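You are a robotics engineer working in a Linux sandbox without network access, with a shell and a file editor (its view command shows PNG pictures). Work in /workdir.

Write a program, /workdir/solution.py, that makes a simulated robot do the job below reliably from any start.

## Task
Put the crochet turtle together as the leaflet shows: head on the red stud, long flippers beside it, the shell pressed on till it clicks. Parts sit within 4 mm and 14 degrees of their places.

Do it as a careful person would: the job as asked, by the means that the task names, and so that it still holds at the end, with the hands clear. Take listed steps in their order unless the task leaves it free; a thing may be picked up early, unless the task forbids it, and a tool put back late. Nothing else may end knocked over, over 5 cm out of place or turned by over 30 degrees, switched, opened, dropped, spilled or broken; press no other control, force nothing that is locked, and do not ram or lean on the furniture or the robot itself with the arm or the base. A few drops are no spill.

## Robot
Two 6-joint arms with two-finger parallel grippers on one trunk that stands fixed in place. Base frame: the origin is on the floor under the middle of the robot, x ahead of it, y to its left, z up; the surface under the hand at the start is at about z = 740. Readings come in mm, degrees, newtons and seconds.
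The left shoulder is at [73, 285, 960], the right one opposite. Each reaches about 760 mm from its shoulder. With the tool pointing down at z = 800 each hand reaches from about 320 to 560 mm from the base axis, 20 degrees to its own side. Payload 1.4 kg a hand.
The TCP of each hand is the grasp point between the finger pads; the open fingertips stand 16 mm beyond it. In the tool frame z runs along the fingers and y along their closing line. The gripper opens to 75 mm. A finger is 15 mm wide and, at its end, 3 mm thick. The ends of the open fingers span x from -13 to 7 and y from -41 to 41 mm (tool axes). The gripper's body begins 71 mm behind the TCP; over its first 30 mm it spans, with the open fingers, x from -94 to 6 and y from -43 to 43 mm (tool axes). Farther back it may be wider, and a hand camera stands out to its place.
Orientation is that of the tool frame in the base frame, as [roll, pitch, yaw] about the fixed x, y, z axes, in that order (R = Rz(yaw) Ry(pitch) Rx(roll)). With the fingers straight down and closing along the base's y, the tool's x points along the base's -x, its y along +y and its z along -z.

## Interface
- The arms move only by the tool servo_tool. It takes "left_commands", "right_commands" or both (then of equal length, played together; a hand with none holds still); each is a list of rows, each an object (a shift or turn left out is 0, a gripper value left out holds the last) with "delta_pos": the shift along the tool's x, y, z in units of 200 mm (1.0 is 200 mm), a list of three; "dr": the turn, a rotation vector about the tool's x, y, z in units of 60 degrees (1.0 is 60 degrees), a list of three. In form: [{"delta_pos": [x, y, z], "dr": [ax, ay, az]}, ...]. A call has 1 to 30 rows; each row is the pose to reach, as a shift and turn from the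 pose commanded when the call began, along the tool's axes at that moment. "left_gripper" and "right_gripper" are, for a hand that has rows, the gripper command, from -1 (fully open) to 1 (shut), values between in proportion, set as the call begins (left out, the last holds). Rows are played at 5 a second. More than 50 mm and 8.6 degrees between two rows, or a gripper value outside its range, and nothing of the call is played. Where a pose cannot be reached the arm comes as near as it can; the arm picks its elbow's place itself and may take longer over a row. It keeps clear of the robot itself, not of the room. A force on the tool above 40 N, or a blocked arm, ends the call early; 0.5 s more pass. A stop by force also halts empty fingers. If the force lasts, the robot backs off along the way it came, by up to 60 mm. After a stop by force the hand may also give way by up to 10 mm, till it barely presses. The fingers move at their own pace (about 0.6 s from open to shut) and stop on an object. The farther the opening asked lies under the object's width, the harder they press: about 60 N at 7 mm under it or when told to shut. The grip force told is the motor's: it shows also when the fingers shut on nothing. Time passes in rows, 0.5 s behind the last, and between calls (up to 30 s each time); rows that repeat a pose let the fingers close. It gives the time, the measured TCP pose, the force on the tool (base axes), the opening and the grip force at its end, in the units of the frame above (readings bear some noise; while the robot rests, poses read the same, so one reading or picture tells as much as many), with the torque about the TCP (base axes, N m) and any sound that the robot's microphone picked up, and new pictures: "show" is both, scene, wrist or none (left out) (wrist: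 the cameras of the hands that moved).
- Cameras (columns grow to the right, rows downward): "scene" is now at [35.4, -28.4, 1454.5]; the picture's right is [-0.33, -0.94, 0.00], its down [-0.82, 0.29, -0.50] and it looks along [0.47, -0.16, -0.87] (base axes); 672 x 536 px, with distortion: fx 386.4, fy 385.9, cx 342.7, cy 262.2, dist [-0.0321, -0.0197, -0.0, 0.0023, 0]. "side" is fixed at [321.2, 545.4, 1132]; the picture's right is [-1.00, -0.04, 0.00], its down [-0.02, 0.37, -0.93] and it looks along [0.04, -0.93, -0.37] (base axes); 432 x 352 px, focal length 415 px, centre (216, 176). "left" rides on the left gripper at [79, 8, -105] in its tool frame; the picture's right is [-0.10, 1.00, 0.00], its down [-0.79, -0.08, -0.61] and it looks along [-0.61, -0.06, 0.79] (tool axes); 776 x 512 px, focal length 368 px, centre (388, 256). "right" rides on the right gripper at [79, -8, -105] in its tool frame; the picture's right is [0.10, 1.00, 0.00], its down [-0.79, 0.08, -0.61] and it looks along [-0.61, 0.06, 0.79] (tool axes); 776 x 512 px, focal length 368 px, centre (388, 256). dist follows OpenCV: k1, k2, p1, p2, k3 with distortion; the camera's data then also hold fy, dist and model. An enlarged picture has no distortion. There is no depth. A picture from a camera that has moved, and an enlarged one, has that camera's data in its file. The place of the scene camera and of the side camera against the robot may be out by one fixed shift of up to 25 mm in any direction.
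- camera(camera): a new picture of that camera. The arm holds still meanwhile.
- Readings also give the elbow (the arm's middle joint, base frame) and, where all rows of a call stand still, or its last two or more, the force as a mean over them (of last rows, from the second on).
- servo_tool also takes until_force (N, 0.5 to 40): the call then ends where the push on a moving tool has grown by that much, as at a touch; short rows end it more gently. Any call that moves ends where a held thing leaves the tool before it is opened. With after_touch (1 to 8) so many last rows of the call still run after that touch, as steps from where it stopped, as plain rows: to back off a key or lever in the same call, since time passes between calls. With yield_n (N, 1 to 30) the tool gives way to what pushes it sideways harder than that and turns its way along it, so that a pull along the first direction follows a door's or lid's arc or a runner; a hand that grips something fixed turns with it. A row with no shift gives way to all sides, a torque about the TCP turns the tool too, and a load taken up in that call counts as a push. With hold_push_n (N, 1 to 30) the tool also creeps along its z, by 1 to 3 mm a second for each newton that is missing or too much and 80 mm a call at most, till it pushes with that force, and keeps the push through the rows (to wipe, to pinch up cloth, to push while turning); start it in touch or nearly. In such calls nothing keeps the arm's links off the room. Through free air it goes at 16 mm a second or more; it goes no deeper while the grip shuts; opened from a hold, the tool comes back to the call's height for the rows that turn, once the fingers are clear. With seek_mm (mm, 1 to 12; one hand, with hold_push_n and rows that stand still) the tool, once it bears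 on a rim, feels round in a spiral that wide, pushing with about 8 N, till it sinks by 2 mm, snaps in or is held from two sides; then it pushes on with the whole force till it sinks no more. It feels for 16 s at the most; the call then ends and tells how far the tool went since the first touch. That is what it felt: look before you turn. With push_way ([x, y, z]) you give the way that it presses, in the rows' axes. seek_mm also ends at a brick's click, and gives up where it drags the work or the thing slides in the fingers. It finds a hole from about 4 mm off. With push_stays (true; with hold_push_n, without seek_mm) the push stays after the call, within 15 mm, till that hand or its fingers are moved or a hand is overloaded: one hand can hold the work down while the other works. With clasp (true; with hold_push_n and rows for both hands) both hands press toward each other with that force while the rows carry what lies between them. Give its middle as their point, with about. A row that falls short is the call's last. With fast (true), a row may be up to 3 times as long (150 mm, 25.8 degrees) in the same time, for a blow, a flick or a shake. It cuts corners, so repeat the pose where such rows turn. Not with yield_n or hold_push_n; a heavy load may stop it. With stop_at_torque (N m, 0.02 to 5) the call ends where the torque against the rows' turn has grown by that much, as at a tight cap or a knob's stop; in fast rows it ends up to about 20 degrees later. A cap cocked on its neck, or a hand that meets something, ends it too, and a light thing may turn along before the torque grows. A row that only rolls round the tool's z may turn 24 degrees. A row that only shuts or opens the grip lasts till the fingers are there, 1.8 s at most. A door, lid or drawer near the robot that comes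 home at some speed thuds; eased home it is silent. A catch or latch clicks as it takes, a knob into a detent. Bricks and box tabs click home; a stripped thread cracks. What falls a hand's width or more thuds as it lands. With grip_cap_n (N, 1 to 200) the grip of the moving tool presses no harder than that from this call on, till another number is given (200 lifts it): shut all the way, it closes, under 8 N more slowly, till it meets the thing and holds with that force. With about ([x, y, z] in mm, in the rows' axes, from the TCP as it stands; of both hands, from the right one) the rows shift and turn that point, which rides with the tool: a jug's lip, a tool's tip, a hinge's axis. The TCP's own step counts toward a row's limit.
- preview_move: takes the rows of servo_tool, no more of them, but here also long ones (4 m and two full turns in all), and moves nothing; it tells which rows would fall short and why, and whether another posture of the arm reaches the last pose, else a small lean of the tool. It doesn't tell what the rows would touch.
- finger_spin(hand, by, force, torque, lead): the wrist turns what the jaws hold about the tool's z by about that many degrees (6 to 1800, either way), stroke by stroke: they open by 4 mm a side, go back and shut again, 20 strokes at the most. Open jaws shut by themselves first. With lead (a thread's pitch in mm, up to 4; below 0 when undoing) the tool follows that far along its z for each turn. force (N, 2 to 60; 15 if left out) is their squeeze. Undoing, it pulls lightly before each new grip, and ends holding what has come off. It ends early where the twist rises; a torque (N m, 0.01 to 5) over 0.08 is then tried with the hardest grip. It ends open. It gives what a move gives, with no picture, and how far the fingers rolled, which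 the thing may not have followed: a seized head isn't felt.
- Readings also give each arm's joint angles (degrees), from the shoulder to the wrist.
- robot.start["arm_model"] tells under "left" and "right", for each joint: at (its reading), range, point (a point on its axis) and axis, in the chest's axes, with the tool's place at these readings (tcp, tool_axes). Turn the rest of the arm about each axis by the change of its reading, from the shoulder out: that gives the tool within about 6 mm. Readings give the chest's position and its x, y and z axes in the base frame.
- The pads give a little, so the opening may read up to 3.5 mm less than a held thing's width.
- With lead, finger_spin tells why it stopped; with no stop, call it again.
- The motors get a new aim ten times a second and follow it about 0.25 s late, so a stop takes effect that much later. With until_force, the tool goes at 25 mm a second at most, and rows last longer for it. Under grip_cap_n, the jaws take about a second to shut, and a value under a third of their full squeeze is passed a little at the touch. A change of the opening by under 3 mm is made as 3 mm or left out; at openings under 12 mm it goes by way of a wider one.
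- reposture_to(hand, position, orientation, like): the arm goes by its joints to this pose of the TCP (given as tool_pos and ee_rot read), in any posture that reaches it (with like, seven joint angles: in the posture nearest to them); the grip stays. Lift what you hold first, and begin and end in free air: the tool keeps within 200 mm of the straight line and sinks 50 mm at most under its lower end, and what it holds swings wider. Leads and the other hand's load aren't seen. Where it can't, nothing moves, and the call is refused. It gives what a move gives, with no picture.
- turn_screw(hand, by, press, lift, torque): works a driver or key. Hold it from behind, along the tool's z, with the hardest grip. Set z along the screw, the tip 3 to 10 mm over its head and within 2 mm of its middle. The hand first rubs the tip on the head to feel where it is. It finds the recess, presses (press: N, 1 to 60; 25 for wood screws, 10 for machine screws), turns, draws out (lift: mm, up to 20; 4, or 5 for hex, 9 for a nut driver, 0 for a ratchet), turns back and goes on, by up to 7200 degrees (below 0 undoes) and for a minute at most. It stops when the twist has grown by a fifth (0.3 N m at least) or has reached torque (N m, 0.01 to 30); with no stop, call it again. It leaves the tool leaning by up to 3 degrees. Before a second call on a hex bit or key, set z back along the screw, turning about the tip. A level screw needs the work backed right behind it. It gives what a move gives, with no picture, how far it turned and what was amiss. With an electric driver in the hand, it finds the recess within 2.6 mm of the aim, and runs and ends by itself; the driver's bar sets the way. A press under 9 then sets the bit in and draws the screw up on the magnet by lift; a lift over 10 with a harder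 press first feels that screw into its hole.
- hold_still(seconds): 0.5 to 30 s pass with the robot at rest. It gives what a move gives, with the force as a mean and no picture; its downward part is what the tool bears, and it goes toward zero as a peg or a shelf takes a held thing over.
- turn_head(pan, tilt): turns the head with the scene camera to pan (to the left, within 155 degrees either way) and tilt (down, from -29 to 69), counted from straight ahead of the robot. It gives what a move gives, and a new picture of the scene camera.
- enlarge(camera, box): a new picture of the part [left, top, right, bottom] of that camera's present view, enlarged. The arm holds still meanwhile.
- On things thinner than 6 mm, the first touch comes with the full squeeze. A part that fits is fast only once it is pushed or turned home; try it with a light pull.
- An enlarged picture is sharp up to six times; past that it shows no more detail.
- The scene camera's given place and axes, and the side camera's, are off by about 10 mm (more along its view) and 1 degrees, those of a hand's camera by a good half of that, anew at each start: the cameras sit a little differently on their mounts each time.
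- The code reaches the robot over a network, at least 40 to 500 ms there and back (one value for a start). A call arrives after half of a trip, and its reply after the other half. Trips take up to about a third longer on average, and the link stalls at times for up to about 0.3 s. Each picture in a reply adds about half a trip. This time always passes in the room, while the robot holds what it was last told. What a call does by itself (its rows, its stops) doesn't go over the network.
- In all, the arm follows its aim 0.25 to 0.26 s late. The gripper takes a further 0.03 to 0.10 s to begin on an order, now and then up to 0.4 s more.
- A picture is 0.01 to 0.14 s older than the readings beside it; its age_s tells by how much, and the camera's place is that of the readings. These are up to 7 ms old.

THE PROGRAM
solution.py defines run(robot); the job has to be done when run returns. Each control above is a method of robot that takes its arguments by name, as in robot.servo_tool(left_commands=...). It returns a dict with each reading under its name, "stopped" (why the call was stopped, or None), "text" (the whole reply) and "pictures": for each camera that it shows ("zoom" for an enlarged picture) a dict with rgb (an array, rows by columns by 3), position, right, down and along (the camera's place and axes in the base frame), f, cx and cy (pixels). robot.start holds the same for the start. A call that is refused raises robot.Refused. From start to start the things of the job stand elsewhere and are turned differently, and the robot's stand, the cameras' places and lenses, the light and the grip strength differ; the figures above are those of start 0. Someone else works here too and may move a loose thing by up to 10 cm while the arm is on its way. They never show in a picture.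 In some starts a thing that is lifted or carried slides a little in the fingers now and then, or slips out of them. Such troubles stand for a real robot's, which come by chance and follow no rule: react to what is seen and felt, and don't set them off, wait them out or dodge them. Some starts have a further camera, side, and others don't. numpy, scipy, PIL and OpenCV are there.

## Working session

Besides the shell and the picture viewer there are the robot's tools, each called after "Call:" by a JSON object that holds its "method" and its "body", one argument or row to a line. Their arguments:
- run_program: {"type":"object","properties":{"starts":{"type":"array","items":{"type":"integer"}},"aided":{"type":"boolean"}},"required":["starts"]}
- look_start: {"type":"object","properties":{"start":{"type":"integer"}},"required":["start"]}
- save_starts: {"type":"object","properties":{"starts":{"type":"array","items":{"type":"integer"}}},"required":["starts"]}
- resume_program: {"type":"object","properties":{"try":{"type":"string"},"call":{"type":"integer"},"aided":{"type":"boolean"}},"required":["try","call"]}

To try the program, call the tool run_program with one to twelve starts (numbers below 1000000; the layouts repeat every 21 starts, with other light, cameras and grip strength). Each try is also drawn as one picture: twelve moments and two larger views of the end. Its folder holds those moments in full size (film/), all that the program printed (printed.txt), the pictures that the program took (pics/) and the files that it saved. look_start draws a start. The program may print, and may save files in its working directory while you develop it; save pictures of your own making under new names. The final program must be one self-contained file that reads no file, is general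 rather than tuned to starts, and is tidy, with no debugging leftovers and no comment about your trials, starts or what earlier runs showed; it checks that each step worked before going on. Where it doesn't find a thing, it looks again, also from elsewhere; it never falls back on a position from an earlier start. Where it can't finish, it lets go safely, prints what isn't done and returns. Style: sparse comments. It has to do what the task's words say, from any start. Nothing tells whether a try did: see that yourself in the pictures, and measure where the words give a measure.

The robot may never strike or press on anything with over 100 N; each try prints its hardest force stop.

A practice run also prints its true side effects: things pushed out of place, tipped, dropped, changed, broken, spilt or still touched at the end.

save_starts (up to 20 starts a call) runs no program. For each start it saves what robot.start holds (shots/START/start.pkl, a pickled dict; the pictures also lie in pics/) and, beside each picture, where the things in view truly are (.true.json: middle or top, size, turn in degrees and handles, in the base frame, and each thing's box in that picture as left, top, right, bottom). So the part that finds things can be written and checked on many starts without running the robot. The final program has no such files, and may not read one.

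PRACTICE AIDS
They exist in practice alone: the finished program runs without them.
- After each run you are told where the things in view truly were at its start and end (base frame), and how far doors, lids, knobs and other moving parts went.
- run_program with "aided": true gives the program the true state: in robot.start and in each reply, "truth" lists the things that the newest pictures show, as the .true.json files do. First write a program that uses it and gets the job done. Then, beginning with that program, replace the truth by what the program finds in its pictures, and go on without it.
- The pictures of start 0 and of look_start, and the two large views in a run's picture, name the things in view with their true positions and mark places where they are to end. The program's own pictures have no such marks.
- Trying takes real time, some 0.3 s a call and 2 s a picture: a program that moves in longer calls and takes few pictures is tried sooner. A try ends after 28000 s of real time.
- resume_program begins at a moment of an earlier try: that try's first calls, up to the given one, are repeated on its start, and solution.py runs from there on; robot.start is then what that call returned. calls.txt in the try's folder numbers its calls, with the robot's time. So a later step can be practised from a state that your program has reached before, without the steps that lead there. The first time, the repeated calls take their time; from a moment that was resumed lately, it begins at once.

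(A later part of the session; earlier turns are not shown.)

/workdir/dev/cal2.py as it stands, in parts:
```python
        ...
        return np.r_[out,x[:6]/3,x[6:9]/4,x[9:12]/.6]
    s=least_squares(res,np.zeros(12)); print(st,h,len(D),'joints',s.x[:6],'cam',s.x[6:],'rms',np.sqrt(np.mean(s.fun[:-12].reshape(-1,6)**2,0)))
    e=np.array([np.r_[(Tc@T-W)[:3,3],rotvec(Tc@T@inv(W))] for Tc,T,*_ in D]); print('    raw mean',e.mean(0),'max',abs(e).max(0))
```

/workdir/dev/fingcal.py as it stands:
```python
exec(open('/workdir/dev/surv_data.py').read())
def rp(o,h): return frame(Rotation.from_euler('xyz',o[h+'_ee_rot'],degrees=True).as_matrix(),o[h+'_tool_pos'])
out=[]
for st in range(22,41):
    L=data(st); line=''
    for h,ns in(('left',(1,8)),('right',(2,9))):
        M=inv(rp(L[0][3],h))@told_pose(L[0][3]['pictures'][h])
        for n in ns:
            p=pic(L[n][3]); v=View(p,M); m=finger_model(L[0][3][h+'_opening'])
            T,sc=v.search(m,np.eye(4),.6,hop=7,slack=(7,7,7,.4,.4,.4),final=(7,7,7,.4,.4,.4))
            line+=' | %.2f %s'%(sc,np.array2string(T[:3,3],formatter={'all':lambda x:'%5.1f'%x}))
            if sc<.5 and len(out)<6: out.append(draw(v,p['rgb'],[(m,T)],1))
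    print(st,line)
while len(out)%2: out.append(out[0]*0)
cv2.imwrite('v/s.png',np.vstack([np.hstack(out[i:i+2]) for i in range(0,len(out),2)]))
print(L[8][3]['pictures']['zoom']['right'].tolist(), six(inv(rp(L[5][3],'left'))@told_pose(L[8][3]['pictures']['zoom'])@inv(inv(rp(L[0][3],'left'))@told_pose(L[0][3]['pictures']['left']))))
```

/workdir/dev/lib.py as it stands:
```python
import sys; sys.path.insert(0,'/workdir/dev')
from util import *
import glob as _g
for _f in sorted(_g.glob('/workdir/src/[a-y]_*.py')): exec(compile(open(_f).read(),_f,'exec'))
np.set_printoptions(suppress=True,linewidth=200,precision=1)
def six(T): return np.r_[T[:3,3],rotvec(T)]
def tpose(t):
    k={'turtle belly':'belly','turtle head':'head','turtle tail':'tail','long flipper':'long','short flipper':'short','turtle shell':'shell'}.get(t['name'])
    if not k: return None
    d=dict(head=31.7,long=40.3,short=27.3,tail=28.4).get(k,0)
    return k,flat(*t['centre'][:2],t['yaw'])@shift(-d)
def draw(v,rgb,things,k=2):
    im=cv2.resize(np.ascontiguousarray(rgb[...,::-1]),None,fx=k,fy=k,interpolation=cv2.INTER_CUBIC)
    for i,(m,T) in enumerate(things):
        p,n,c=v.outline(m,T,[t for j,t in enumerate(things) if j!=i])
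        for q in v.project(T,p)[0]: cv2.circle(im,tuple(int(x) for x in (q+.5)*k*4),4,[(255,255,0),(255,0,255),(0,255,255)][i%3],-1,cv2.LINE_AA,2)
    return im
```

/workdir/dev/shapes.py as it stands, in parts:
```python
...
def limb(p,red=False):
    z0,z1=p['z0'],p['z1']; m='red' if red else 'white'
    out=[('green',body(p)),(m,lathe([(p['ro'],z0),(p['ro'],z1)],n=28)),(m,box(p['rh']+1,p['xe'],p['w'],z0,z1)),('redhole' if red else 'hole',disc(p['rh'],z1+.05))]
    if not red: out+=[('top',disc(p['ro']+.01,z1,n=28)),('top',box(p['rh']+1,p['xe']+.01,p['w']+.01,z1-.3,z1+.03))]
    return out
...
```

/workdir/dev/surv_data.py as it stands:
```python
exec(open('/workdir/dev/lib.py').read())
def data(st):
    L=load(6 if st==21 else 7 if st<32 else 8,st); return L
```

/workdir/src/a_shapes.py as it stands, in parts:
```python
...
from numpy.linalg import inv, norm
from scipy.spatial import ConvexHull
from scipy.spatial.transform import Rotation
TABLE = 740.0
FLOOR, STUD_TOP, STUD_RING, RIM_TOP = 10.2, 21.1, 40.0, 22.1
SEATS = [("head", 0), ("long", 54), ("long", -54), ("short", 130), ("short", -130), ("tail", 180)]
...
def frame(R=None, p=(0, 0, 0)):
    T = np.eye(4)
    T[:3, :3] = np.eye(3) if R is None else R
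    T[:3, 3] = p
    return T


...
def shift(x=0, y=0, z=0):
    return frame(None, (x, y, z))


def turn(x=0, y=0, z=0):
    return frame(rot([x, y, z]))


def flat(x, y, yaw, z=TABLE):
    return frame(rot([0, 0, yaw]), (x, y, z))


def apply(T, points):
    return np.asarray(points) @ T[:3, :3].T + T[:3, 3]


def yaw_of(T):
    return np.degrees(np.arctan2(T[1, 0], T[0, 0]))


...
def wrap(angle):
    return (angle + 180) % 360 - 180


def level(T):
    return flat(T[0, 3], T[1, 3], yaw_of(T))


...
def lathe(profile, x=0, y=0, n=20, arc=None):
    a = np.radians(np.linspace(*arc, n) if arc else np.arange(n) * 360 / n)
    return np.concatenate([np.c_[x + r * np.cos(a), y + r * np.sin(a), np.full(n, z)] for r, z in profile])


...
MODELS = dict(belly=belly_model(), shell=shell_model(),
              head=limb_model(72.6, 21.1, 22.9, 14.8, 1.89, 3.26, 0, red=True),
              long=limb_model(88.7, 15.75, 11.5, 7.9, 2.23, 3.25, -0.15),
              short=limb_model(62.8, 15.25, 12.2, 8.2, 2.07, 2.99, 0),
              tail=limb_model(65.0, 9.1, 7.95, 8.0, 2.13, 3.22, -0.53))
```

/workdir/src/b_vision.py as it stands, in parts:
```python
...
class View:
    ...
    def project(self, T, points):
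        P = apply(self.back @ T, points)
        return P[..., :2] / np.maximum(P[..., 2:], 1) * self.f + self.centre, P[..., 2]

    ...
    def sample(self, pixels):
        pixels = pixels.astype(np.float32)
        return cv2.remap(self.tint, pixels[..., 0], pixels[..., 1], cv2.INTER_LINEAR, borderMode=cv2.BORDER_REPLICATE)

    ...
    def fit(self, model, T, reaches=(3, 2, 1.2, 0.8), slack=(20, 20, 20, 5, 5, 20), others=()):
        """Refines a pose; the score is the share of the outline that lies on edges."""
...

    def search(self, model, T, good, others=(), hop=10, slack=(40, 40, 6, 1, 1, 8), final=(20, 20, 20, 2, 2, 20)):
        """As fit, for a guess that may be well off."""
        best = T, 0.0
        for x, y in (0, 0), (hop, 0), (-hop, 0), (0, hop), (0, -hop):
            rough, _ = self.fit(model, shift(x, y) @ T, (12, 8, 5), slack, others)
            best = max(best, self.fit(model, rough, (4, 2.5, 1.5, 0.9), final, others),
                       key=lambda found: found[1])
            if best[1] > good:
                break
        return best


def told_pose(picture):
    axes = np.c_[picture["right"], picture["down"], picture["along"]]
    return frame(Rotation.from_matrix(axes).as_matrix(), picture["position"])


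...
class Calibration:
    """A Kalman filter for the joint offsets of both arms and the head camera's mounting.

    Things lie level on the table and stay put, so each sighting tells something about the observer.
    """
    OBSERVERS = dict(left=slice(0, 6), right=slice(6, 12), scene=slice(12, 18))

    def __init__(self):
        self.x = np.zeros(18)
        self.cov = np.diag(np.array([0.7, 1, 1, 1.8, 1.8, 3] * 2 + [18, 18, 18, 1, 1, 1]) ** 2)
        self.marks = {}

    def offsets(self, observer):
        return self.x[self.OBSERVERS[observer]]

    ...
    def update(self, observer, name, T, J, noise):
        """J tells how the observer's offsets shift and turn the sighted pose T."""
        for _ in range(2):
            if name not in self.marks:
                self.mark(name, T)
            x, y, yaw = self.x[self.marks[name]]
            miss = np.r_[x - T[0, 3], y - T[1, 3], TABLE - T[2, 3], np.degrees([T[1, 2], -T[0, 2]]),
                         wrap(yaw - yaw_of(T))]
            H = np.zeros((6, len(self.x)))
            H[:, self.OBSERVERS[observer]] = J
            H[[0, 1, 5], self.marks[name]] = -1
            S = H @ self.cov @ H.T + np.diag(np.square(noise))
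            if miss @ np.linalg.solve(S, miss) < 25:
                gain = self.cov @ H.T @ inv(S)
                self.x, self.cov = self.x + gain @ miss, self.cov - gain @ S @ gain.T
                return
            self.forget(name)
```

View /workdir/v/s.png

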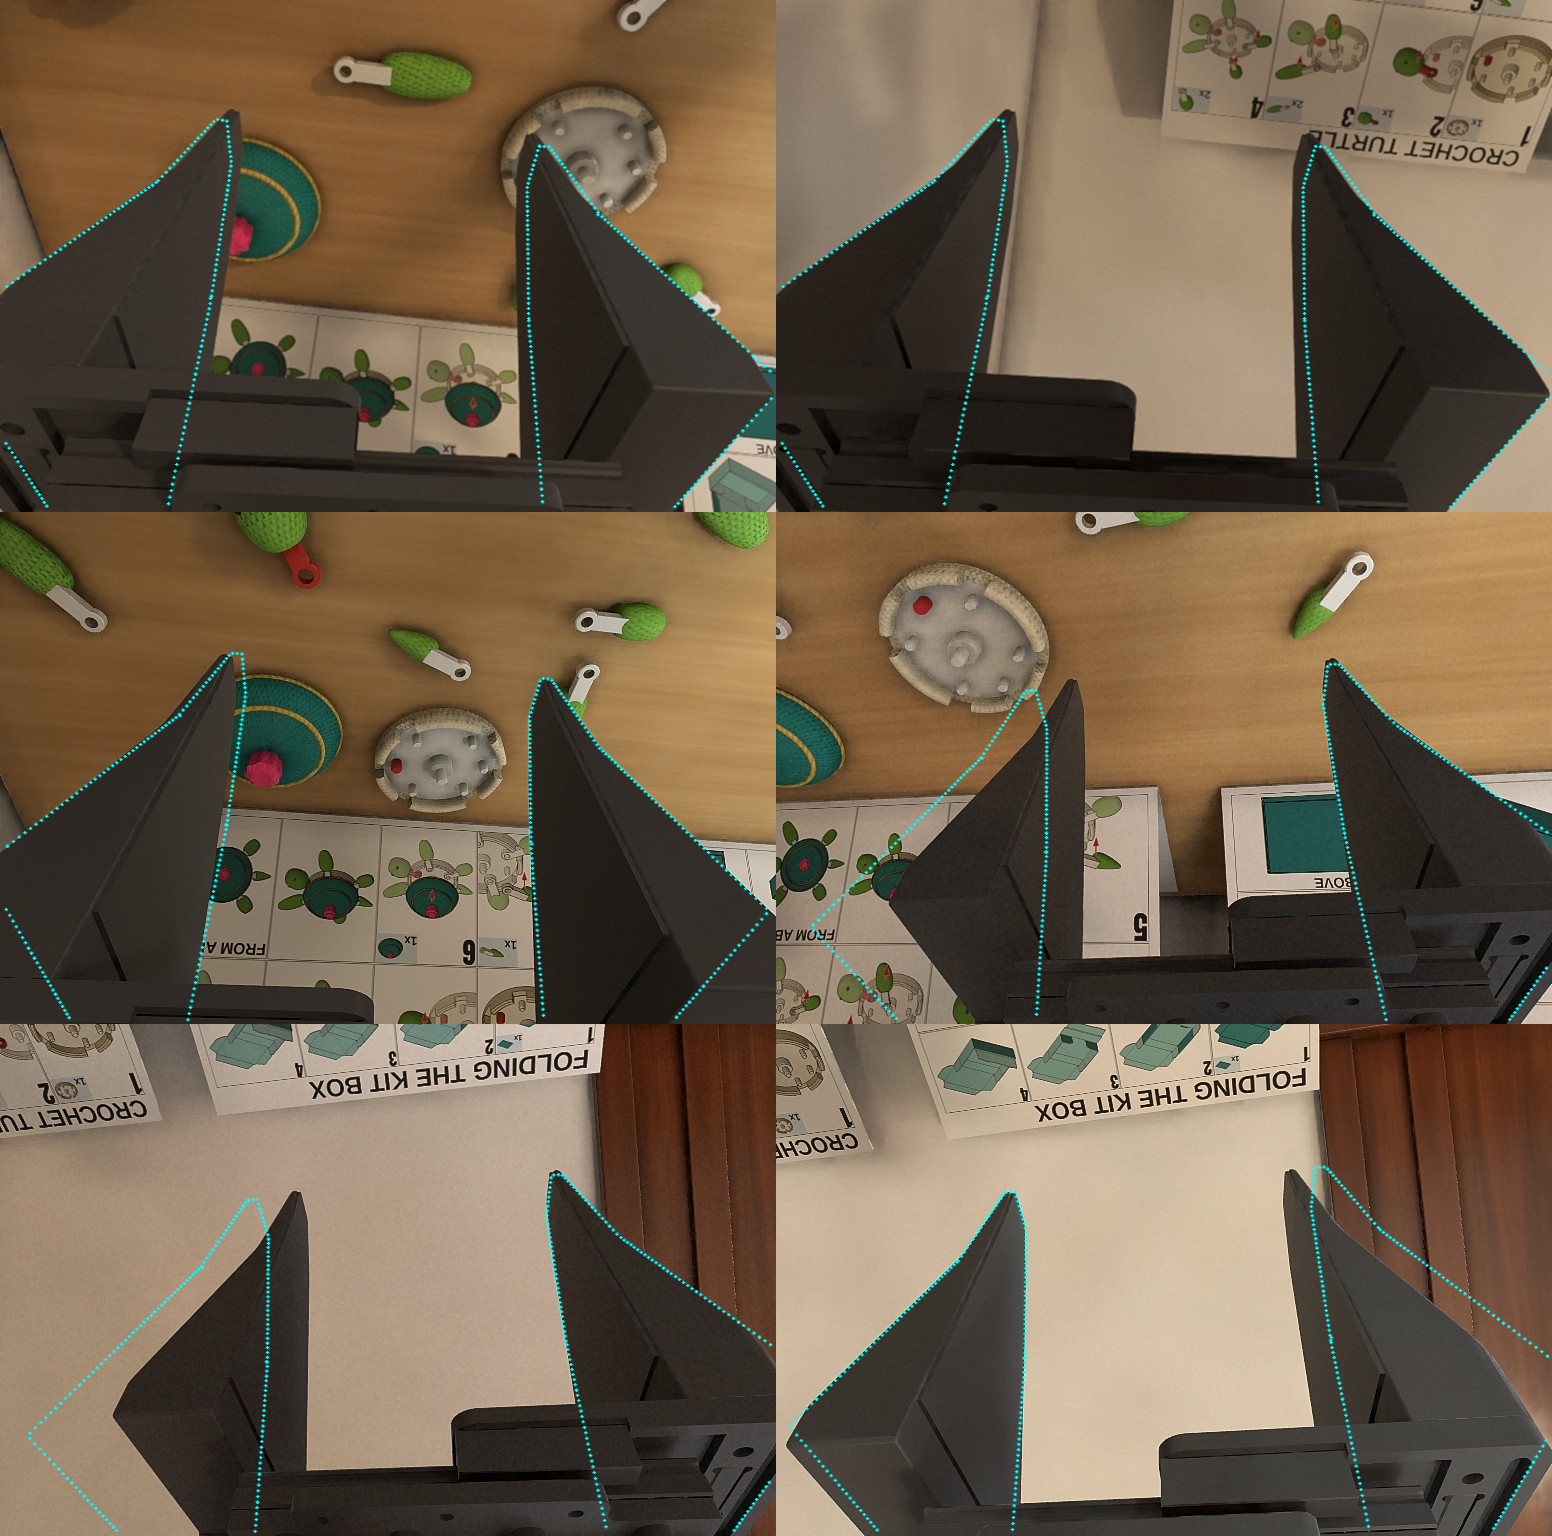

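```bash
cd /workdir; export OMP_NUM_THREADS=1 OPENBLAS_NUM_THREADS=1; python3 - <<'E'
s=open('src/b_vision.py').read()
a=s.index("    def search("); b=s.index("def told_pose")
s=s[:a]+'''    def search(self, model, guesses, good, others=(), rough=(40, 40, 6, 1, 1, 8), slack=(20, 20, 20, 2, 2, 20)):
        """As fit, from guesses that may be well off."""
        best = guesses[0], 0.0
        for T in guesses:
            T, _ = self.fit(model, T, (12, 8, 5), rough, others)
            best = max(best, self.fit(model, T, (4, 2.5, 1.5, 0.9), slack, others), key=lambda found: found[1])
            if best[1] > good:
                break
        return best


def around(T, hop):
    return [shift(x, y) @ T for x, y in [(0, 0), (hop, 0), (-hop, 0), (0, hop), (0, -hop)]]


'''+s[b:]
s=s.replace("""joint offsets of both arms and the head camera's mounting.""","""joint offsets of both arms.""")
s=s.replace("OBSERVERS = dict(left=slice(0, 6), right=slice(6, 12), scene=slice(12, 18))","ARMS = dict(left=slice(0, 6), right=slice(6, 12))").replace("self.OBSERVERS[observer]","self.ARMS[arm]").replace("observer's","arm's").replace("about the observer","about the arm").replace("observer","arm")
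s=s.replace("np.zeros(18)","np.zeros(12)").replace(" + [18, 18, 18, 1, 1, 1])",")")
open('src/b_vision.py','w').write(s)
s=open('dev/fingcal.py').read()
s=s.replace("v.search(m,np.eye(4),.6,hop=7,slack=(7,7,7,.4,.4,.4),final=(7,7,7,.4,.4,.4))","v.search(m,[M@shift(x,y,z)@inv(M) for x,y in((0,0),(6,0),(-6,0),(0,6),(0,-6)) for z in(0,10,-10,20,-20)],.62 if n>5 else .52,(),(12,12,12,.4,.4,.4),(12,12,12,.4,.4,.4))").replace("while len(out)%2","out.append(p['rgb'])\nwhile len(out)%2")
open('dev/fingcal.py','w').write(s)
E
time python3 dev/fingcal.py
cat > src/d_table.py <<'E'


# Surveying the table

# Circles x, radius and height that cover each part.
FOOTPRINTS = dict(head=[(0, 10, 17), (15, 8, 17), (43, 20, 38), (53, 20, 38)],
                  long=[(0, 9, 17), (15, 7, 17), (38, 15, 20), (55, 16, 20), (75, 14, 19)],
                  short=[(0, 9, 17), (15, 7, 17), (38, 15, 21), (48, 15, 21)],
                  tail=[(0, 9, 17), (15, 7, 17), (33, 11, 17), (46, 9, 16), (59, 6, 13)],
                  belly=[(0, 60, 23), (0, 11, 35)], shell=[(0, 63, 20), (0, 50, 33), (0, 32, 40), (0, 15, 61)])
# Hues of the top view, relative to the table's wood.
HUES = dict(wood=(0, 0), green=(0.57, -0.53), white=(0.22, 0.35), teal=(1.22, 0.34), red=(-1.0, 0.5))
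CELL = 2.0
XS, YS = np.arange(140, 780, CELL), np.arange(-700, 460, CELL)
GRID = np.stack(np.broadcast_arrays(XS[:, None], YS, TABLE + 10), -1)
PLATE_FRONT, PLATE_TOP = 162, 842
UPRIGHT = (20, 20, 0.5, 0.3, 0.3, 20)


class Part:
    def __init__(self, kind, pose):
        self.kind, self.pose, self.model = kind, pose, MODELS[kind]

    def circles(self):
        return np.array([[*apply(self.pose, (x, 0, high)), r] for x, r, high in FOOTPRINTS[self.kind]])

    def skirt(self):
        """Points round the part's foot, in its own frame."""
        return np.concatenate([lathe([(r, 0)], x, n=int(6 + r / 3)) for x, r, _ in FOOTPRINTS[self.kind]])

    def middle(self):
        return apply(self.pose, self.skirt()).mean(0)


def gap(points, parts):
    """How far each set of points keeps from the parts."""
    least = np.full(points.shape[:-2], 1e3)
    for x, y, top, r in (circle for part in parts for circle in part.circles()):
        across = np.hypot(points[..., 0] - x, points[..., 1] - y) - r
        least = np.minimum(least, np.maximum(across, points[..., 2] - top).min(-1))
    return least


def top_view(views):
    """A mask over GRID for each hue; later pictures cover earlier ones."""
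    label = np.full(GRID.shape[:2], -1)
    for view in views:
        q, depth = view.project(np.eye(4), GRID)
        tint = view.sample(q)
        seen = view.inside(q) & (depth > 50)
        seen &= tint[..., 0] > np.median(tint[seen][:, 0]) - 2
        core = seen & (abs(GRID[..., 0] - 400) < 130) & (abs(GRID[..., 1]) < 400)
        hue = tint[seen][:, 1:] - np.median(tint[core][:, 1:], axis=0)
        label[seen] = norm(hue[:, None] - np.array(list(HUES.values())), axis=2).argmin(1)
    return {name: label == i for i, name in enumerate(HUES)}


def share(mask, points):
    """The share of each set of points that falls on the mask."""
    i = np.clip(np.rint((points[..., 0] - XS[0]) / CELL), 0, len(XS) - 1).astype(int)
    j = np.clip(np.rint((points[..., 1] - YS[0]) / CELL), 0, len(YS) - 1).astype(int)
    return mask[i, j].mean(-1)


class Table:
    """The parts in the given views, and the table's bounds: wall, near edge and the leaflets' foot."""

    def __init__(self, views):
        self.views, self.masks = views, top_view(views)
        labels, _ = ndimage.label(ndimage.binary_opening(self.masks["wood"], np.ones((5, 5))))
        wood = labels == np.bincount(labels.ravel(), labels.ravel() > 0).argmax()
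        self.near = np.median(XS[wood[:, abs(YS) < 300].argmax(0)])
        self.wall = np.percentile(YS[wood[abs(XS - self.near - 160) < 130].argmax(1)], 65)
        self.far = ndimage.grey_opening(ndimage.grey_closing((wood * XS[:, None]).max(0), 70), 50)
        self.far[YS < self.wall + 30] = np.interp(self.wall + 30, YS, self.far)
        inside = (GRID[..., 0] > self.near) & (GRID[..., 0] < self.far) & (GRID[..., 1] > self.wall)
        self.masks = {name: mask & inside for name, mask in self.masks.items()}
        self.belly, self.shell = self.find_belly(), self.find_shell()
        self.limbs = self.find_limbs()

    def parts(self, *without):
        return [part for part in [self.belly, self.shell, *self.limbs] if part and part not in without]

    def view_of(self, T):
        return min(self.views, key=lambda view: abs(view.project(T, (0, 0, 0))[0] / view.size - 0.5).max())

    def match(self, kind, T, slack=UPRIGHT):
        return self.view_of(T).fit(MODELS[kind], T, (8, 5, 3, 2, 1.5), slack)

    def disc_of(self, mask, radius, least):
        kernel = cv2.getStructuringElement(cv2.MORPH_ELLIPSE, (int(radius / CELL) * 2 + 1,) * 2)
        cover = cv2.filter2D(mask.astype(np.float32), -1, kernel / kernel.sum())
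        return GRID.reshape(-1, 3)[cover.argmax(), :2] if cover.max() > least else None

    def find_belly(self):
        centre = self.disc_of(self.masks["white"] | self.masks["red"], 58, 0.55)
        if centre is not None:
            poses = [flat(*centre, yaw) for yaw in range(0, 360, 4)]
            stud = lathe([(2, 0), (4, 0), (7, 0)], STUD_RING, n=8)
            red = share(self.masks["red"], np.array([apply(T, stud) for T in poses]))
            if red.max() > 0.1:
                return Part("belly", self.match("belly", poses[red.argmax()])[0])

    def find_shell(self):
        centre = self.disc_of(self.masks["teal"] & (GRID[..., 1] < 400), 62, 0.55)
        if centre is not None:
            return Part("shell", flat(*self.match("shell", flat(*centre, 0))[0][:2, 3], 0))

    def find_limbs(self):
        """Lays each kind of limb, turned every way, on the green patches."""
        green = self.masks["green"]
        centres = GRID[::2, ::2][(ndimage.distance_transform_edt(green) * CELL > 5)[::2, ::2]]
        guesses = []
        for kind in dict(SEATS):
            body = MODELS[kind].corners[0]
            rim = body[ConvexHull(body[:, :2]).vertices] * [1, 1, 0]
            middle = (rim.max(0) + rim.min(0)) / 2
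            out = (rim - middle) / norm(rim - middle, axis=1)[:, None]
            tab = np.array([(x, y, 0) for x in (6, 10, 14, 18) for y in (-4, 0, 4)])
            for yaw in range(0, 360, 10):
                def on(mask, points):
                    return share(mask, centres[:, None] + apply(turn(z=yaw), points - middle))
                score = on(green, rim - 2 * out) - on(green, rim + 5 * out)
                score += 0.6 * on(self.masks["red" if kind == "head" else "white"], tab)
                guesses += [(score[i], kind, *centres[i, :2], yaw, middle) for i in np.flatnonzero(score > 0.75)]
        limbs, taken = [], []
        for _, kind, x, y, yaw, middle in sorted(guesses, key=lambda guess: -guess[0]):
            wanted = sum(name == kind for name, _ in SEATS) - sum(limb.kind == kind for limb in limbs)
            if wanted and gap(np.array([[x, y, TABLE]]), taken) > 3:
                taken.append(Part(kind, flat(x, y, yaw) @ shift(*-middle)))
                limbs.append(Part(kind, level(self.match(kind, taken[-1].pose)[0])))
        return limbs

    def room(self, points):
        """How far each set of points keeps from the wall, the leaning leaflets and the robot's plate."""
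        x, y, z = np.moveaxis(points, -1, 0)
        leaflet = 0.8 * (np.interp(y, YS, self.far) + 0.55 * (z - TABLE) - x)
        plate = np.maximum(PLATE_FRONT - x, 0) * 0 + np.maximum(x - PLATE_FRONT, z - PLATE_TOP)
        return np.min([y - self.wall - 12, leaflet - 8, plate - 5], axis=(0, -1))
E
sed -i 's/        plate = np.maximum(PLATE_FRONT - x, 0) \* 0 + /        plate = /' src/d_table.py
sed -i 's/^from scipy.spatial import ConvexHull/from scipy import ndimage\nfrom scipy.spatial import ConvexHull/' src/a_shapes.py
cat > dev/t_surv.py <<'E'
exec(open('/workdir/dev/surv_data.py').read())
import time
TB={}
for st in range(21,41):
    L=data(st); P=[pic(L[n][3]) for n in(6,7)]; TH=[x for x in map(tpose,L[5][3]['truth']) if x]; B=dict(TH)['belly']
    t0=time.time(); t=Table([View(p,told_pose(p)) for p in P]); dt=time.time()-t0
    raw,sc=t.match('belly',t.belly.pose,(20,20,30,1,1,20)); fix=B[:3,3]-raw[:3,3]
    t=Table([View(p,shift(*fix)@told_pose(p)) for p in P]); line=''
    for k,T in TH:
        c=[p for p in t.parts() if p.kind==k]
        if not c: line+=' %s MISSING'%k; continue
        p=min(c,key=lambda p:norm((p.pose-T)[:2,3])); line+=' %s %2.0f/%3.0f'%(k[:2],norm((p.pose-T)[:2,3]),0 if k=='shell' else wrap(yaw_of(p.pose)-yaw_of(T)))
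    print(st,'%.1fs sc %.2f'%(dt,sc),fix.round(0),'near %.0f wall %.0f far %.0f'%(t.near,t.wall,t.far[(YS>-400)&(YS<300)].min()),line)
    TB[st]=dict(near=t.near,wall=t.wall,far=t.far,TH=TH)
pickle.dump(TB,open('dev/tables.pkl','wb'))
E
python3 dev/t_surv.py
```

```text
22  | 0.67 [  1.0   4.2  -0.4] | 0.62 [  1.0   4.1  -0.4] | 0.65 [ -7.8   1.6  -5.5] | 0.69 [ -7.8   1.7  -5.7]
23  | 0.60 [-12.7   3.4   6.9] | 0.68 [-12.7   3.3   7.0] | 0.46 [  4.3  -3.6  10.8] | 0.55 [  4.3  -3.7  10.6]
24  | 0.70 [  7.3  -3.4  -7.2] | 0.66 [  7.3  -3.4  -7.3] | 0.64 [ -0.5   3.5  -2.7] | 0.69 [ -0.5   3.5  -2.7]
25  | 0.75 [  8.6   1.4  -7.4] | 0.62 [  8.5   1.3  -7.2] | 0.52 [ -0.3  -1.6   4.4] | 0.67 [ -0.3  -1.7   4.4]
26  | 0.63 [ -7.6  -0.3   6.8] | 0.67 [ -7.5  -0.4   6.5] | 0.57 [  1.6  -0.6  -3.8] | 0.68 [  1.6  -0.7  -3.7]
27  | 0.64 [ -4.3   2.4   1.4] | 0.67 [ -4.2   2.4   1.6] | 0.61 [ -4.0   5.3   3.2] | 0.67 [ -4.0   5.3   3.3]
28  | 0.63 [ -0.6  -5.3   1.3] | 0.64 [ -0.7  -5.4   1.4] | 0.61 [  3.5  -7.6 -10.6] | 0.68 [  3.4  -7.7 -10.4]
29  | 0.64 [  4.6   5.3  -3.2] | 0.62 [  4.6   5.3  -3.1] | 0.48 [  1.8  -1.7  -0.7] | 0.70 [  2.9  -2.4  -2.9]
30  | 0.54 [  1.4  -1.8   7.1] | 0.62 [  1.4  -1.9   7.1] | 0.52 [ -8.7  -5.5  11.1] | 0.67 [ -8.7  -5.5  11.3]
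31  | 0.33 [-11.1  11.6  16.5] | 0.53 [-12.3  11.9  20.4] | 0.55 [ -7.3   0.0   5.4] | 0.66 [ -7.2  -0.1   5.2]
32  | 0.57 [ -0.5   0.7  -1.1] | 0.65 [ -0.5   0.7  -1.0] | 0.60 [ -6.6   0.8  -0.7] | 0.68 [ -6.6   0.8  -0.7]
33  | 0.66 [ -1.7  -3.0  -2.5] | 0.67 [ -1.7  -3.0  -2.4] | 0.59 [ -4.1  -0.2  -3.6] | 0.70 [ -4.2  -0.3  -3.6]
34  | 0.64 [  1.6   2.3  -0.4] | 0.67 [  1.6   2.2  -0.2] | 0.55 [ 10.6  -6.7  -5.2] | 0.66 [ 10.6  -6.7  -5.2]
35  | 0.54 [ -0.9  -4.9   5.6] | 0.65 [ -0.8  -4.9   5.5] | 0.59 [  3.6  -4.4  -1.8] | 0.66 [  3.7  -4.5  -1.9]
36  | 0.56 [ -9.1   2.7  12.0] | 0.66 [ -9.1   2.7  12.1] | 0.56 [ -9.1   5.9   6.3] | 0.69 [ -9.2   6.0   6.6]
37  | 0.60 [ -2.0   3.6  -9.3] | 0.68 [ -2.0   3.5  -9.4] | 0.54 [ -3.2  -3.2   0.3] | 0.69 [ -3.2  -3.3   0.3]
38  | 0.58 [ -3.2  -2.0   6.1] | 0.67 [ -3.2  -2.0   6.2] | 0.67 [  7.7   0.1  -3.6] | 0.66 [  7.7   0.2  -3.7]
39  | 0.53 [ -7.2  -1.9  12.8] | 0.55 [ -7.3  -1.9  12.9] | 0.49 [ -2.0  -0.9  13.9] | 0.55 [ -1.9  -1.0  14.0]
40  | 0.58 [  1.3   2.8   7.8] | 0.57 [  1.2   2.6   8.1] | 0.52 [  5.9   2.7   4.3] | 0.67 [  5.8   2.7   4.4]
[0.0622, 0.9954, 0.073] [-0.4  0.1  0.6 -0.1  0.  -0.1]
21 0.7s sc 0.62 [13. -8. -7.] near 242 wall -580 far 634  be  0/ -1 he  1/ -3 ta  3/ -2 lo  4/ -1 sh  3/  0 lo  3/ -1 sh  4/  1 sh  5/  0
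22 0.7s sc 0.66 [10.  6.  3.] near 240 wall -532 far 620  be  0/ -1 he  3/  0 ta  2/  1 lo  2/ -0 sh  1/  1 lo  3/ -1 sh  3/  2 sh  4/  0
23 1.0s sc 0.72 [ 10.  -3. -20.] near 242 wall -432 far 636  be  0/  0 he  2/  2 ta  1/ -0 lo  2/ -1 sh  1/ -0 lo  2/  1 sh  1/  0 sh  4/  0
24 0.9s sc 0.62 [-0. -5.  2.] near 188 wall -486 far 570  be  0/  1 he  7/  2 ta  5/ -1 lo  9/  3 sh  5/ -1 lo  2/ -0 sh  3/  3 sh  5/  0
25 0.7s sc 0.62 [-11. -16.  -1.] near 238 wall -582 far 634  be  0/ -0 he  1/  1 ta  2/ -2 lo  1/  0 sh  1/  0 lo  2/ -1 sh  1/ -1 sh  2/  0
26 0.9s sc 0.64 [-17. -28.  -4.] near 192 wall -434 far 580  be  0/  1 he  3/ -0 ta  6/  1 lo  6/  2 sh  3/ -0 lo  4/  3 sh  5/ -1 sh  3/  0
27 0.7s sc 0.68 [ 14.  15. -25.] near 188 wall -480 far 574  be  0/ -1 he  8/  1 ta  3/ -1 lo  5/ -1 sh  2/ -1 lo  7/  0 sh  5/ -1 sh 10/  0
28 0.6s sc 0.66 [  9.  15. -16.] near 288 wall -588 far 678  be  0/ -0 he  2/ -0 ta  2/ -3 lo  3/  1 sh  1/  1 lo  2/  1 sh  1/ -0 sh  1/  0
29 0.6s sc 0.68 [8. 8. 7.] near 240 wall -482 far 636  be  0/  0 he  1/ -1 ta  1/  0 lo  1/  0 sh  1/  0 lo  3/ -2 sh  1/  0 sh  3/  0
30 0.6s sc 0.62 [ -1.  -9. -12.] near 240 wall -534 far 636  be  0/ -0 he  1/ -1 ta  2/ -2 lo  1/  1 sh  1/  1 lo  3/  1 sh  2/  1 sh  2/  0
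31 0.6s sc 0.69 [11.  2. -2.] near 188 wall -534 far 578  be  0/  1 he  5/  1 ta  4/ -0 lo  4/  1 sh  4/  1 lo  0/  0 sh  3/  1 sh  3/  0
32 0.6s sc 0.70 [18. 19. -3.] near 184 wall -534 far 536  be  0/ -0 he  2/ -1 ta  2/  2 lo  1/  1 sh  2/ -0 lo  1/ -1 sh  1/ -1 sh  1/  0
33 0.6s sc 0.66 [ 36.   5. -10.] near 196 wall -438 far 580  be  0/ -0 he  2/  3 ta  2/ -3 lo  4/ -0 sh  3/  1 lo  2/ -2 sh  2/  2 sh  3/  0
34 0.6s sc 0.61 [  7. -19. -20.] near 240 wall -432 far 626  be  0/  0 he  3/  0 ta  1/ -2 lo  2/ -2 sh  1/ -3 lo  2/ -0 sh  2/ -2 sh  5/  0
35 0.6s sc 0.64 [ 24. -10.   1.] near 194 wall -482 far 572  be  0/ -1 he  4/ -4 ta  2/  1 lo  4/ -1 sh  6/ -1 lo  4/ -2 sh  2/  1 sh  5/  0
36 0.6s sc 0.59 [  2. -16.  -8.] near 238 wall -480 far 632  be  0/ -0 he  2/ -3 ta  2/ -1 lo  3/ -0 sh  0/ -1 lo  2/ -1 sh  1/ -1 sh  4/  0
37 0.6s sc 0.69 [ 7. -0.  5.] near 192 wall -434 far 578  be  0/ -0 he  1/  1 ta  1/  1 lo  2/  2 sh  1/  1 lo  2/ -1 sh  1/  0 sh  3/  0
38 0.6s sc 0.64 [-15.  -3. -13.] near 240 wall -434 far 634  be  0/ -0 he  2/  2 ta  1/ -0 lo  2/ -0 sh  0/ -0 lo  3/  1 sh  2/  0 sh  3/  0
39 0.6s sc 0.62 [  2. -16.  -9.] near 240 wall -578 far 634  be  0/  0 he  3/  2 ta  3/ -2 lo  4/ -1 sh  4/  0 lo  3/ -1 sh  3/ -2 sh  5/  0
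40 0.6s sc 0.69 [-13.  17.  -6.] near 282 wall -580 far 680  be  0/ -0 he  5/  1 ta  1/  0 lo  0/ -1 sh  0/ -0 lo  2/  1 sh  3/ -1 sh  5/  0
real	0m18.438s
user	0m18.133s
sys	0m0.260s
```

```bash
cd /workdir; ls; ls src dev; wc -l src/* dev/*; cat src/a_shapes.py
```

```text
dev
pics
runs
shots
solution.py
src
start0
v
dev:
belly.json
belly.pkl
cal.py
cal2.py
e1.py
e2.py
e3.py
e4.py
e5.py
fingcal.py
finger.json
fitfing.py
fitshape.py
geo.py
head.json
head.pkl
hyst.py
kin.py
lib.py
long.json
long.pkl
rec.py
shapes.py
shell.json
shell.pkl
short.json
short.pkl
surv_data.py
t_surv.py
tables.pkl
tail.json
tail.pkl
util.py
x0.py

src:
a_shapes.py
b_vision.py
c_hand.py
d_table.py
   163 src/a_shapes.py
   182 src/b_vision.py
   159 src/c_hand.py
   139 src/d_table.py
     0 dev/belly.json
     7 dev/belly.pkl
    35 dev/cal.py
    30 dev/cal2.py
    26 dev/e1.py
    25 dev/e2.py
    72 dev/e3.py
    11 dev/e4.py
    78 dev/e5.py
    17 dev/fingcal.py
     0 dev/finger.json
    41 dev/fitfing.py
    54 dev/fitshape.py
   133 dev/geo.py
     0 dev/head.json
     0 dev/head.pkl
    17 dev/hyst.py
    15 dev/kin.py
    17 dev/lib.py
     0 dev/long.json
     2 dev/long.pkl
    18 dev/rec.py
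    40 dev/shapes.py
     0 dev/shell.json
     1 dev/shell.pkl
     0 dev/short.json
     2 dev/short.pkl
     3 dev/surv_data.py
    15 dev/t_surv.py
    24 dev/tables.pkl
     0 dev/tail.json
     0 dev/tail.pkl
    19 dev/util.py
    29 dev/x0.py
  1374 total
"""Assembles the crochet turtle: head, long flippers, short flippers, tail, shell.

The head camera surveys the table. Every grasp and every fit is steered by a hand
camera, in whose pictures the outlines of small 3D models are matched.
Lengths are in mm, angles in degrees, poses are 4 x 4 matrices.
"""
import cv2
import numpy as np
from numpy.linalg import inv, norm
from scipy import ndimage
from scipy.spatial import ConvexHull
from scipy.spatial.transform import Rotation

TABLE = 740.0
FLOOR, STUD_TOP, STUD_RING, RIM_TOP = 10.2, 21.1, 40.0, 22.1
SEATS = [("head", 0), ("long", 54), ("long", -54), ("short", 130), ("short", -130), ("tail", 180)]


class Trouble(Exception):
    pass


# Geometry

def frame(R=None, p=(0, 0, 0)):
    T = np.eye(4)
    T[:3, :3] = np.eye(3) if R is None else R
    T[:3, 3] = p
    return T


def rot(v):
    return cv2.Rodrigues(np.radians(np.asarray(v, float)))[0]


def rotvec(T):
    return Rotation.from_matrix(T[:3, :3]).as_rotvec(degrees=True)


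def shift(x=0, y=0, z=0):
    return frame(None, (x, y, z))


def turn(x=0, y=0, z=0):
    return frame(rot([x, y, z]))


def flat(x, y, yaw, z=TABLE):
    return frame(rot([0, 0, yaw]), (x, y, z))


def apply(T, points):
    return np.asarray(points) @ T[:3, :3].T + T[:3, 3]


def yaw_of(T):
    return np.degrees(np.arctan2(T[1, 0], T[0, 0]))


def tilt_of(T):
    return np.degrees(np.arccos(np.clip(T[2, 2], -1, 1)))


def wrap(angle):
    return (angle + 180) % 360 - 180


def level(T):
    return flat(T[0, 3], T[1, 3], yaw_of(T))


# Models: sets of convex pieces. A tint is log brightness, log green/red, log blue/green.

TINTS = dict(wood=(-0.5, -0.42, -0.62), green=(-0.8, 0.35, -1.3), red=(-0.8, -1.7, 0.0),
             grey=(0.0, -0.1, -0.15), white=(0.05, -0.1, -0.15), top=(0.3, -0.1, -0.15),
             hole=(-0.5, -0.15, -0.2), cream=(0.0, -0.17, -0.38), red_hole=(-1.1, -1.5, -0.1),
             teal=(-1.1, 1.0, -0.15), yellow=(-0.4, -0.4, -1.4), pink=(-0.6, -1.7, 0.7),
             dark=(-3.5, -0.1, -0.1))
TINT_NAMES, TINT_TABLE = list(TINTS), np.array(list(TINTS.values()))


class Model:
    def __init__(self, pieces):
        self.tints = [TINT_NAMES.index(tint) for tint, _ in pieces]
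        self.corners = [points for _, points in pieces]
        self.planes = [np.unique(ConvexHull(v).equations.round(6), axis=0) for v in self.corners]


def lathe(profile, x=0, y=0, n=20, arc=None):
    a = np.radians(np.linspace(*arc, n) if arc else np.arange(n) * 360 / n)
    return np.concatenate([np.c_[x + r * np.cos(a), y + r * np.sin(a), np.full(n, z)] for r, z in profile])


def disc(r, z, x=0, y=0, n=20):
    return lathe([(r, z - 0.3), (r, z + 0.03)], x, y, n)


def bar(x0, x1, half, z0, z1):
    return np.array([(x, y, z) for x in (x0, x1) for y in (-half, half) for z in (z0, z1)], float)


def seat_pose(angle):
    return turn(z=angle) @ shift(x=STUD_RING)


def belly_model():
    pieces = [("cream", lathe([(55.7, 0), (60, 2.8), (60, FLOOR - 0.05)], n=48)), ("grey", disc(52, FLOOR, n=48)),
              ("white", lathe([(10.5, FLOOR), (10.5, 23)])), ("white", lathe([(5.2, 23), (5.2, 33), (3.8, 35)])),
              ("top", disc(3.8, 35))]
    rim = [(51.9, FLOOR), (51.9, 20.1), (54.3, RIM_TOP), (58.1, RIM_TOP), (60, 20.1), (60, FLOOR - 0.1)]
    angles = sorted(angle % 360 for _, angle in SEATS)
    for angle, following in zip(angles, angles[1:] + [360]):
        x, y = seat_pose(angle)[:2, 3]
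        r = 4.0 if angle else 4.8
        pieces.append(("white" if angle else "red", lathe([(r, FLOOR), (r, 18.5), (r - 1.2, STUD_TOP)], x, y)))
        if angle:
            pieces.append(("top", disc(r - 1.15, STUD_TOP, x, y)))
        ends = np.linspace(angle + 9.35, following - 9.35, 5)
        pieces += [("cream", lathe(rim, n=3, arc=arc)) for arc in zip(ends, ends[1:])]
    return Model(pieces)


def limb_model(end, half, high, middle, power, blunt, taper, red=False):
    """The origin lies on the table under the eyelet, with x towards the crocheted body."""
    u = -np.cos(np.linspace(0.06, np.pi - 0.06, 21))[:, None]
    a = np.radians(np.arange(0, 360, 18))
    girth = (1 - abs(u) ** power) ** (1 / blunt) * (1 + taper * u - 0.03 * u * u)
    x = 23.2 + (u + 1) / 2 * (end - 23.2) + 0 * a
    body = np.stack([x, half * girth * np.cos(a), np.maximum(middle + high * girth * np.sin(a), 0)], -1)
    outer, inner, top, tint = (9.5, 5.45, 16.7, "red") if red else (8.6, 4.38, 17.1, "white")
    pieces = [("green", body.reshape(-1, 3)), (tint, lathe([(outer, 10.9), (outer, top)], n=28)),
              (tint, bar(inner + 1, 31.8, 6.2 if red else 6.5, 10.9, top)),
              ("red_hole" if red else "hole", disc(inner, top + 0.05))]
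    if not red:
        pieces += [("top", disc(outer + 0.01, top, n=28)), ("top", bar(inner + 1, 31.81, 6.51, top - 0.3, top + 0.03))]
    return Model(pieces)


def shell_model():
    dome = [(60.3, 0), (60.3, 3.8), (58.7, 11), (52.9, 21.2), (43.7, 26.9), (30.4, 33.5), (9, 39.4)]
    pieces = [("teal", lathe(dome, n=48)), ("pink", lathe([(11.4, 38.5), (13.9, 43.8), (14.3, 54.8), (9, 60.6)]))]
    for r, z in (60.1, 3.8), (45.9, 25.6):
        cord = [(r + 2.4 * np.cos(b), z + 2.4 * np.sin(b)) for b in np.radians(np.arange(0, 360, 45))]
        pieces += [("yellow", lathe(cord, n=3, arc=(a, a + 20))) for a in range(0, 360, 20)]
    return Model(pieces)


def finger_sections(opening):
    sections = [(-6.2, 6.0, 0.1, 2.7, 12.5), (-28, 5.8, 0.8, 7.5, -13.5), (-51.5, 6.3, 2.4, 23.9, -53.6)]
    one = np.array([[(back, inner, z), (front, inner, z), (front, outer, z), (back + 5, outer, z)]
                    for back, front, inner, outer, z in sections]) + [0, opening / 2, 0]
    return one, one * [1, -1, 1]


def finger_model(opening):
    return Model([("dark", f[i:i + 2].reshape(-1, 3)) for f in finger_sections(opening) for i in (0, 1)])


MODELS = dict(belly=belly_model(), shell=shell_model(),
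              head=limb_model(72.6, 21.1, 22.9, 14.8, 1.89, 3.26, 0, red=True),
              long=limb_model(88.7, 15.75, 11.5, 7.9, 2.23, 3.25, -0.15),
              short=limb_model(62.8, 15.25, 12.2, 8.2, 2.07, 2.99, 0),
              tail=limb_model(65.0, 9.1, 7.95, 8.0, 2.13, 3.22, -0.53))
```

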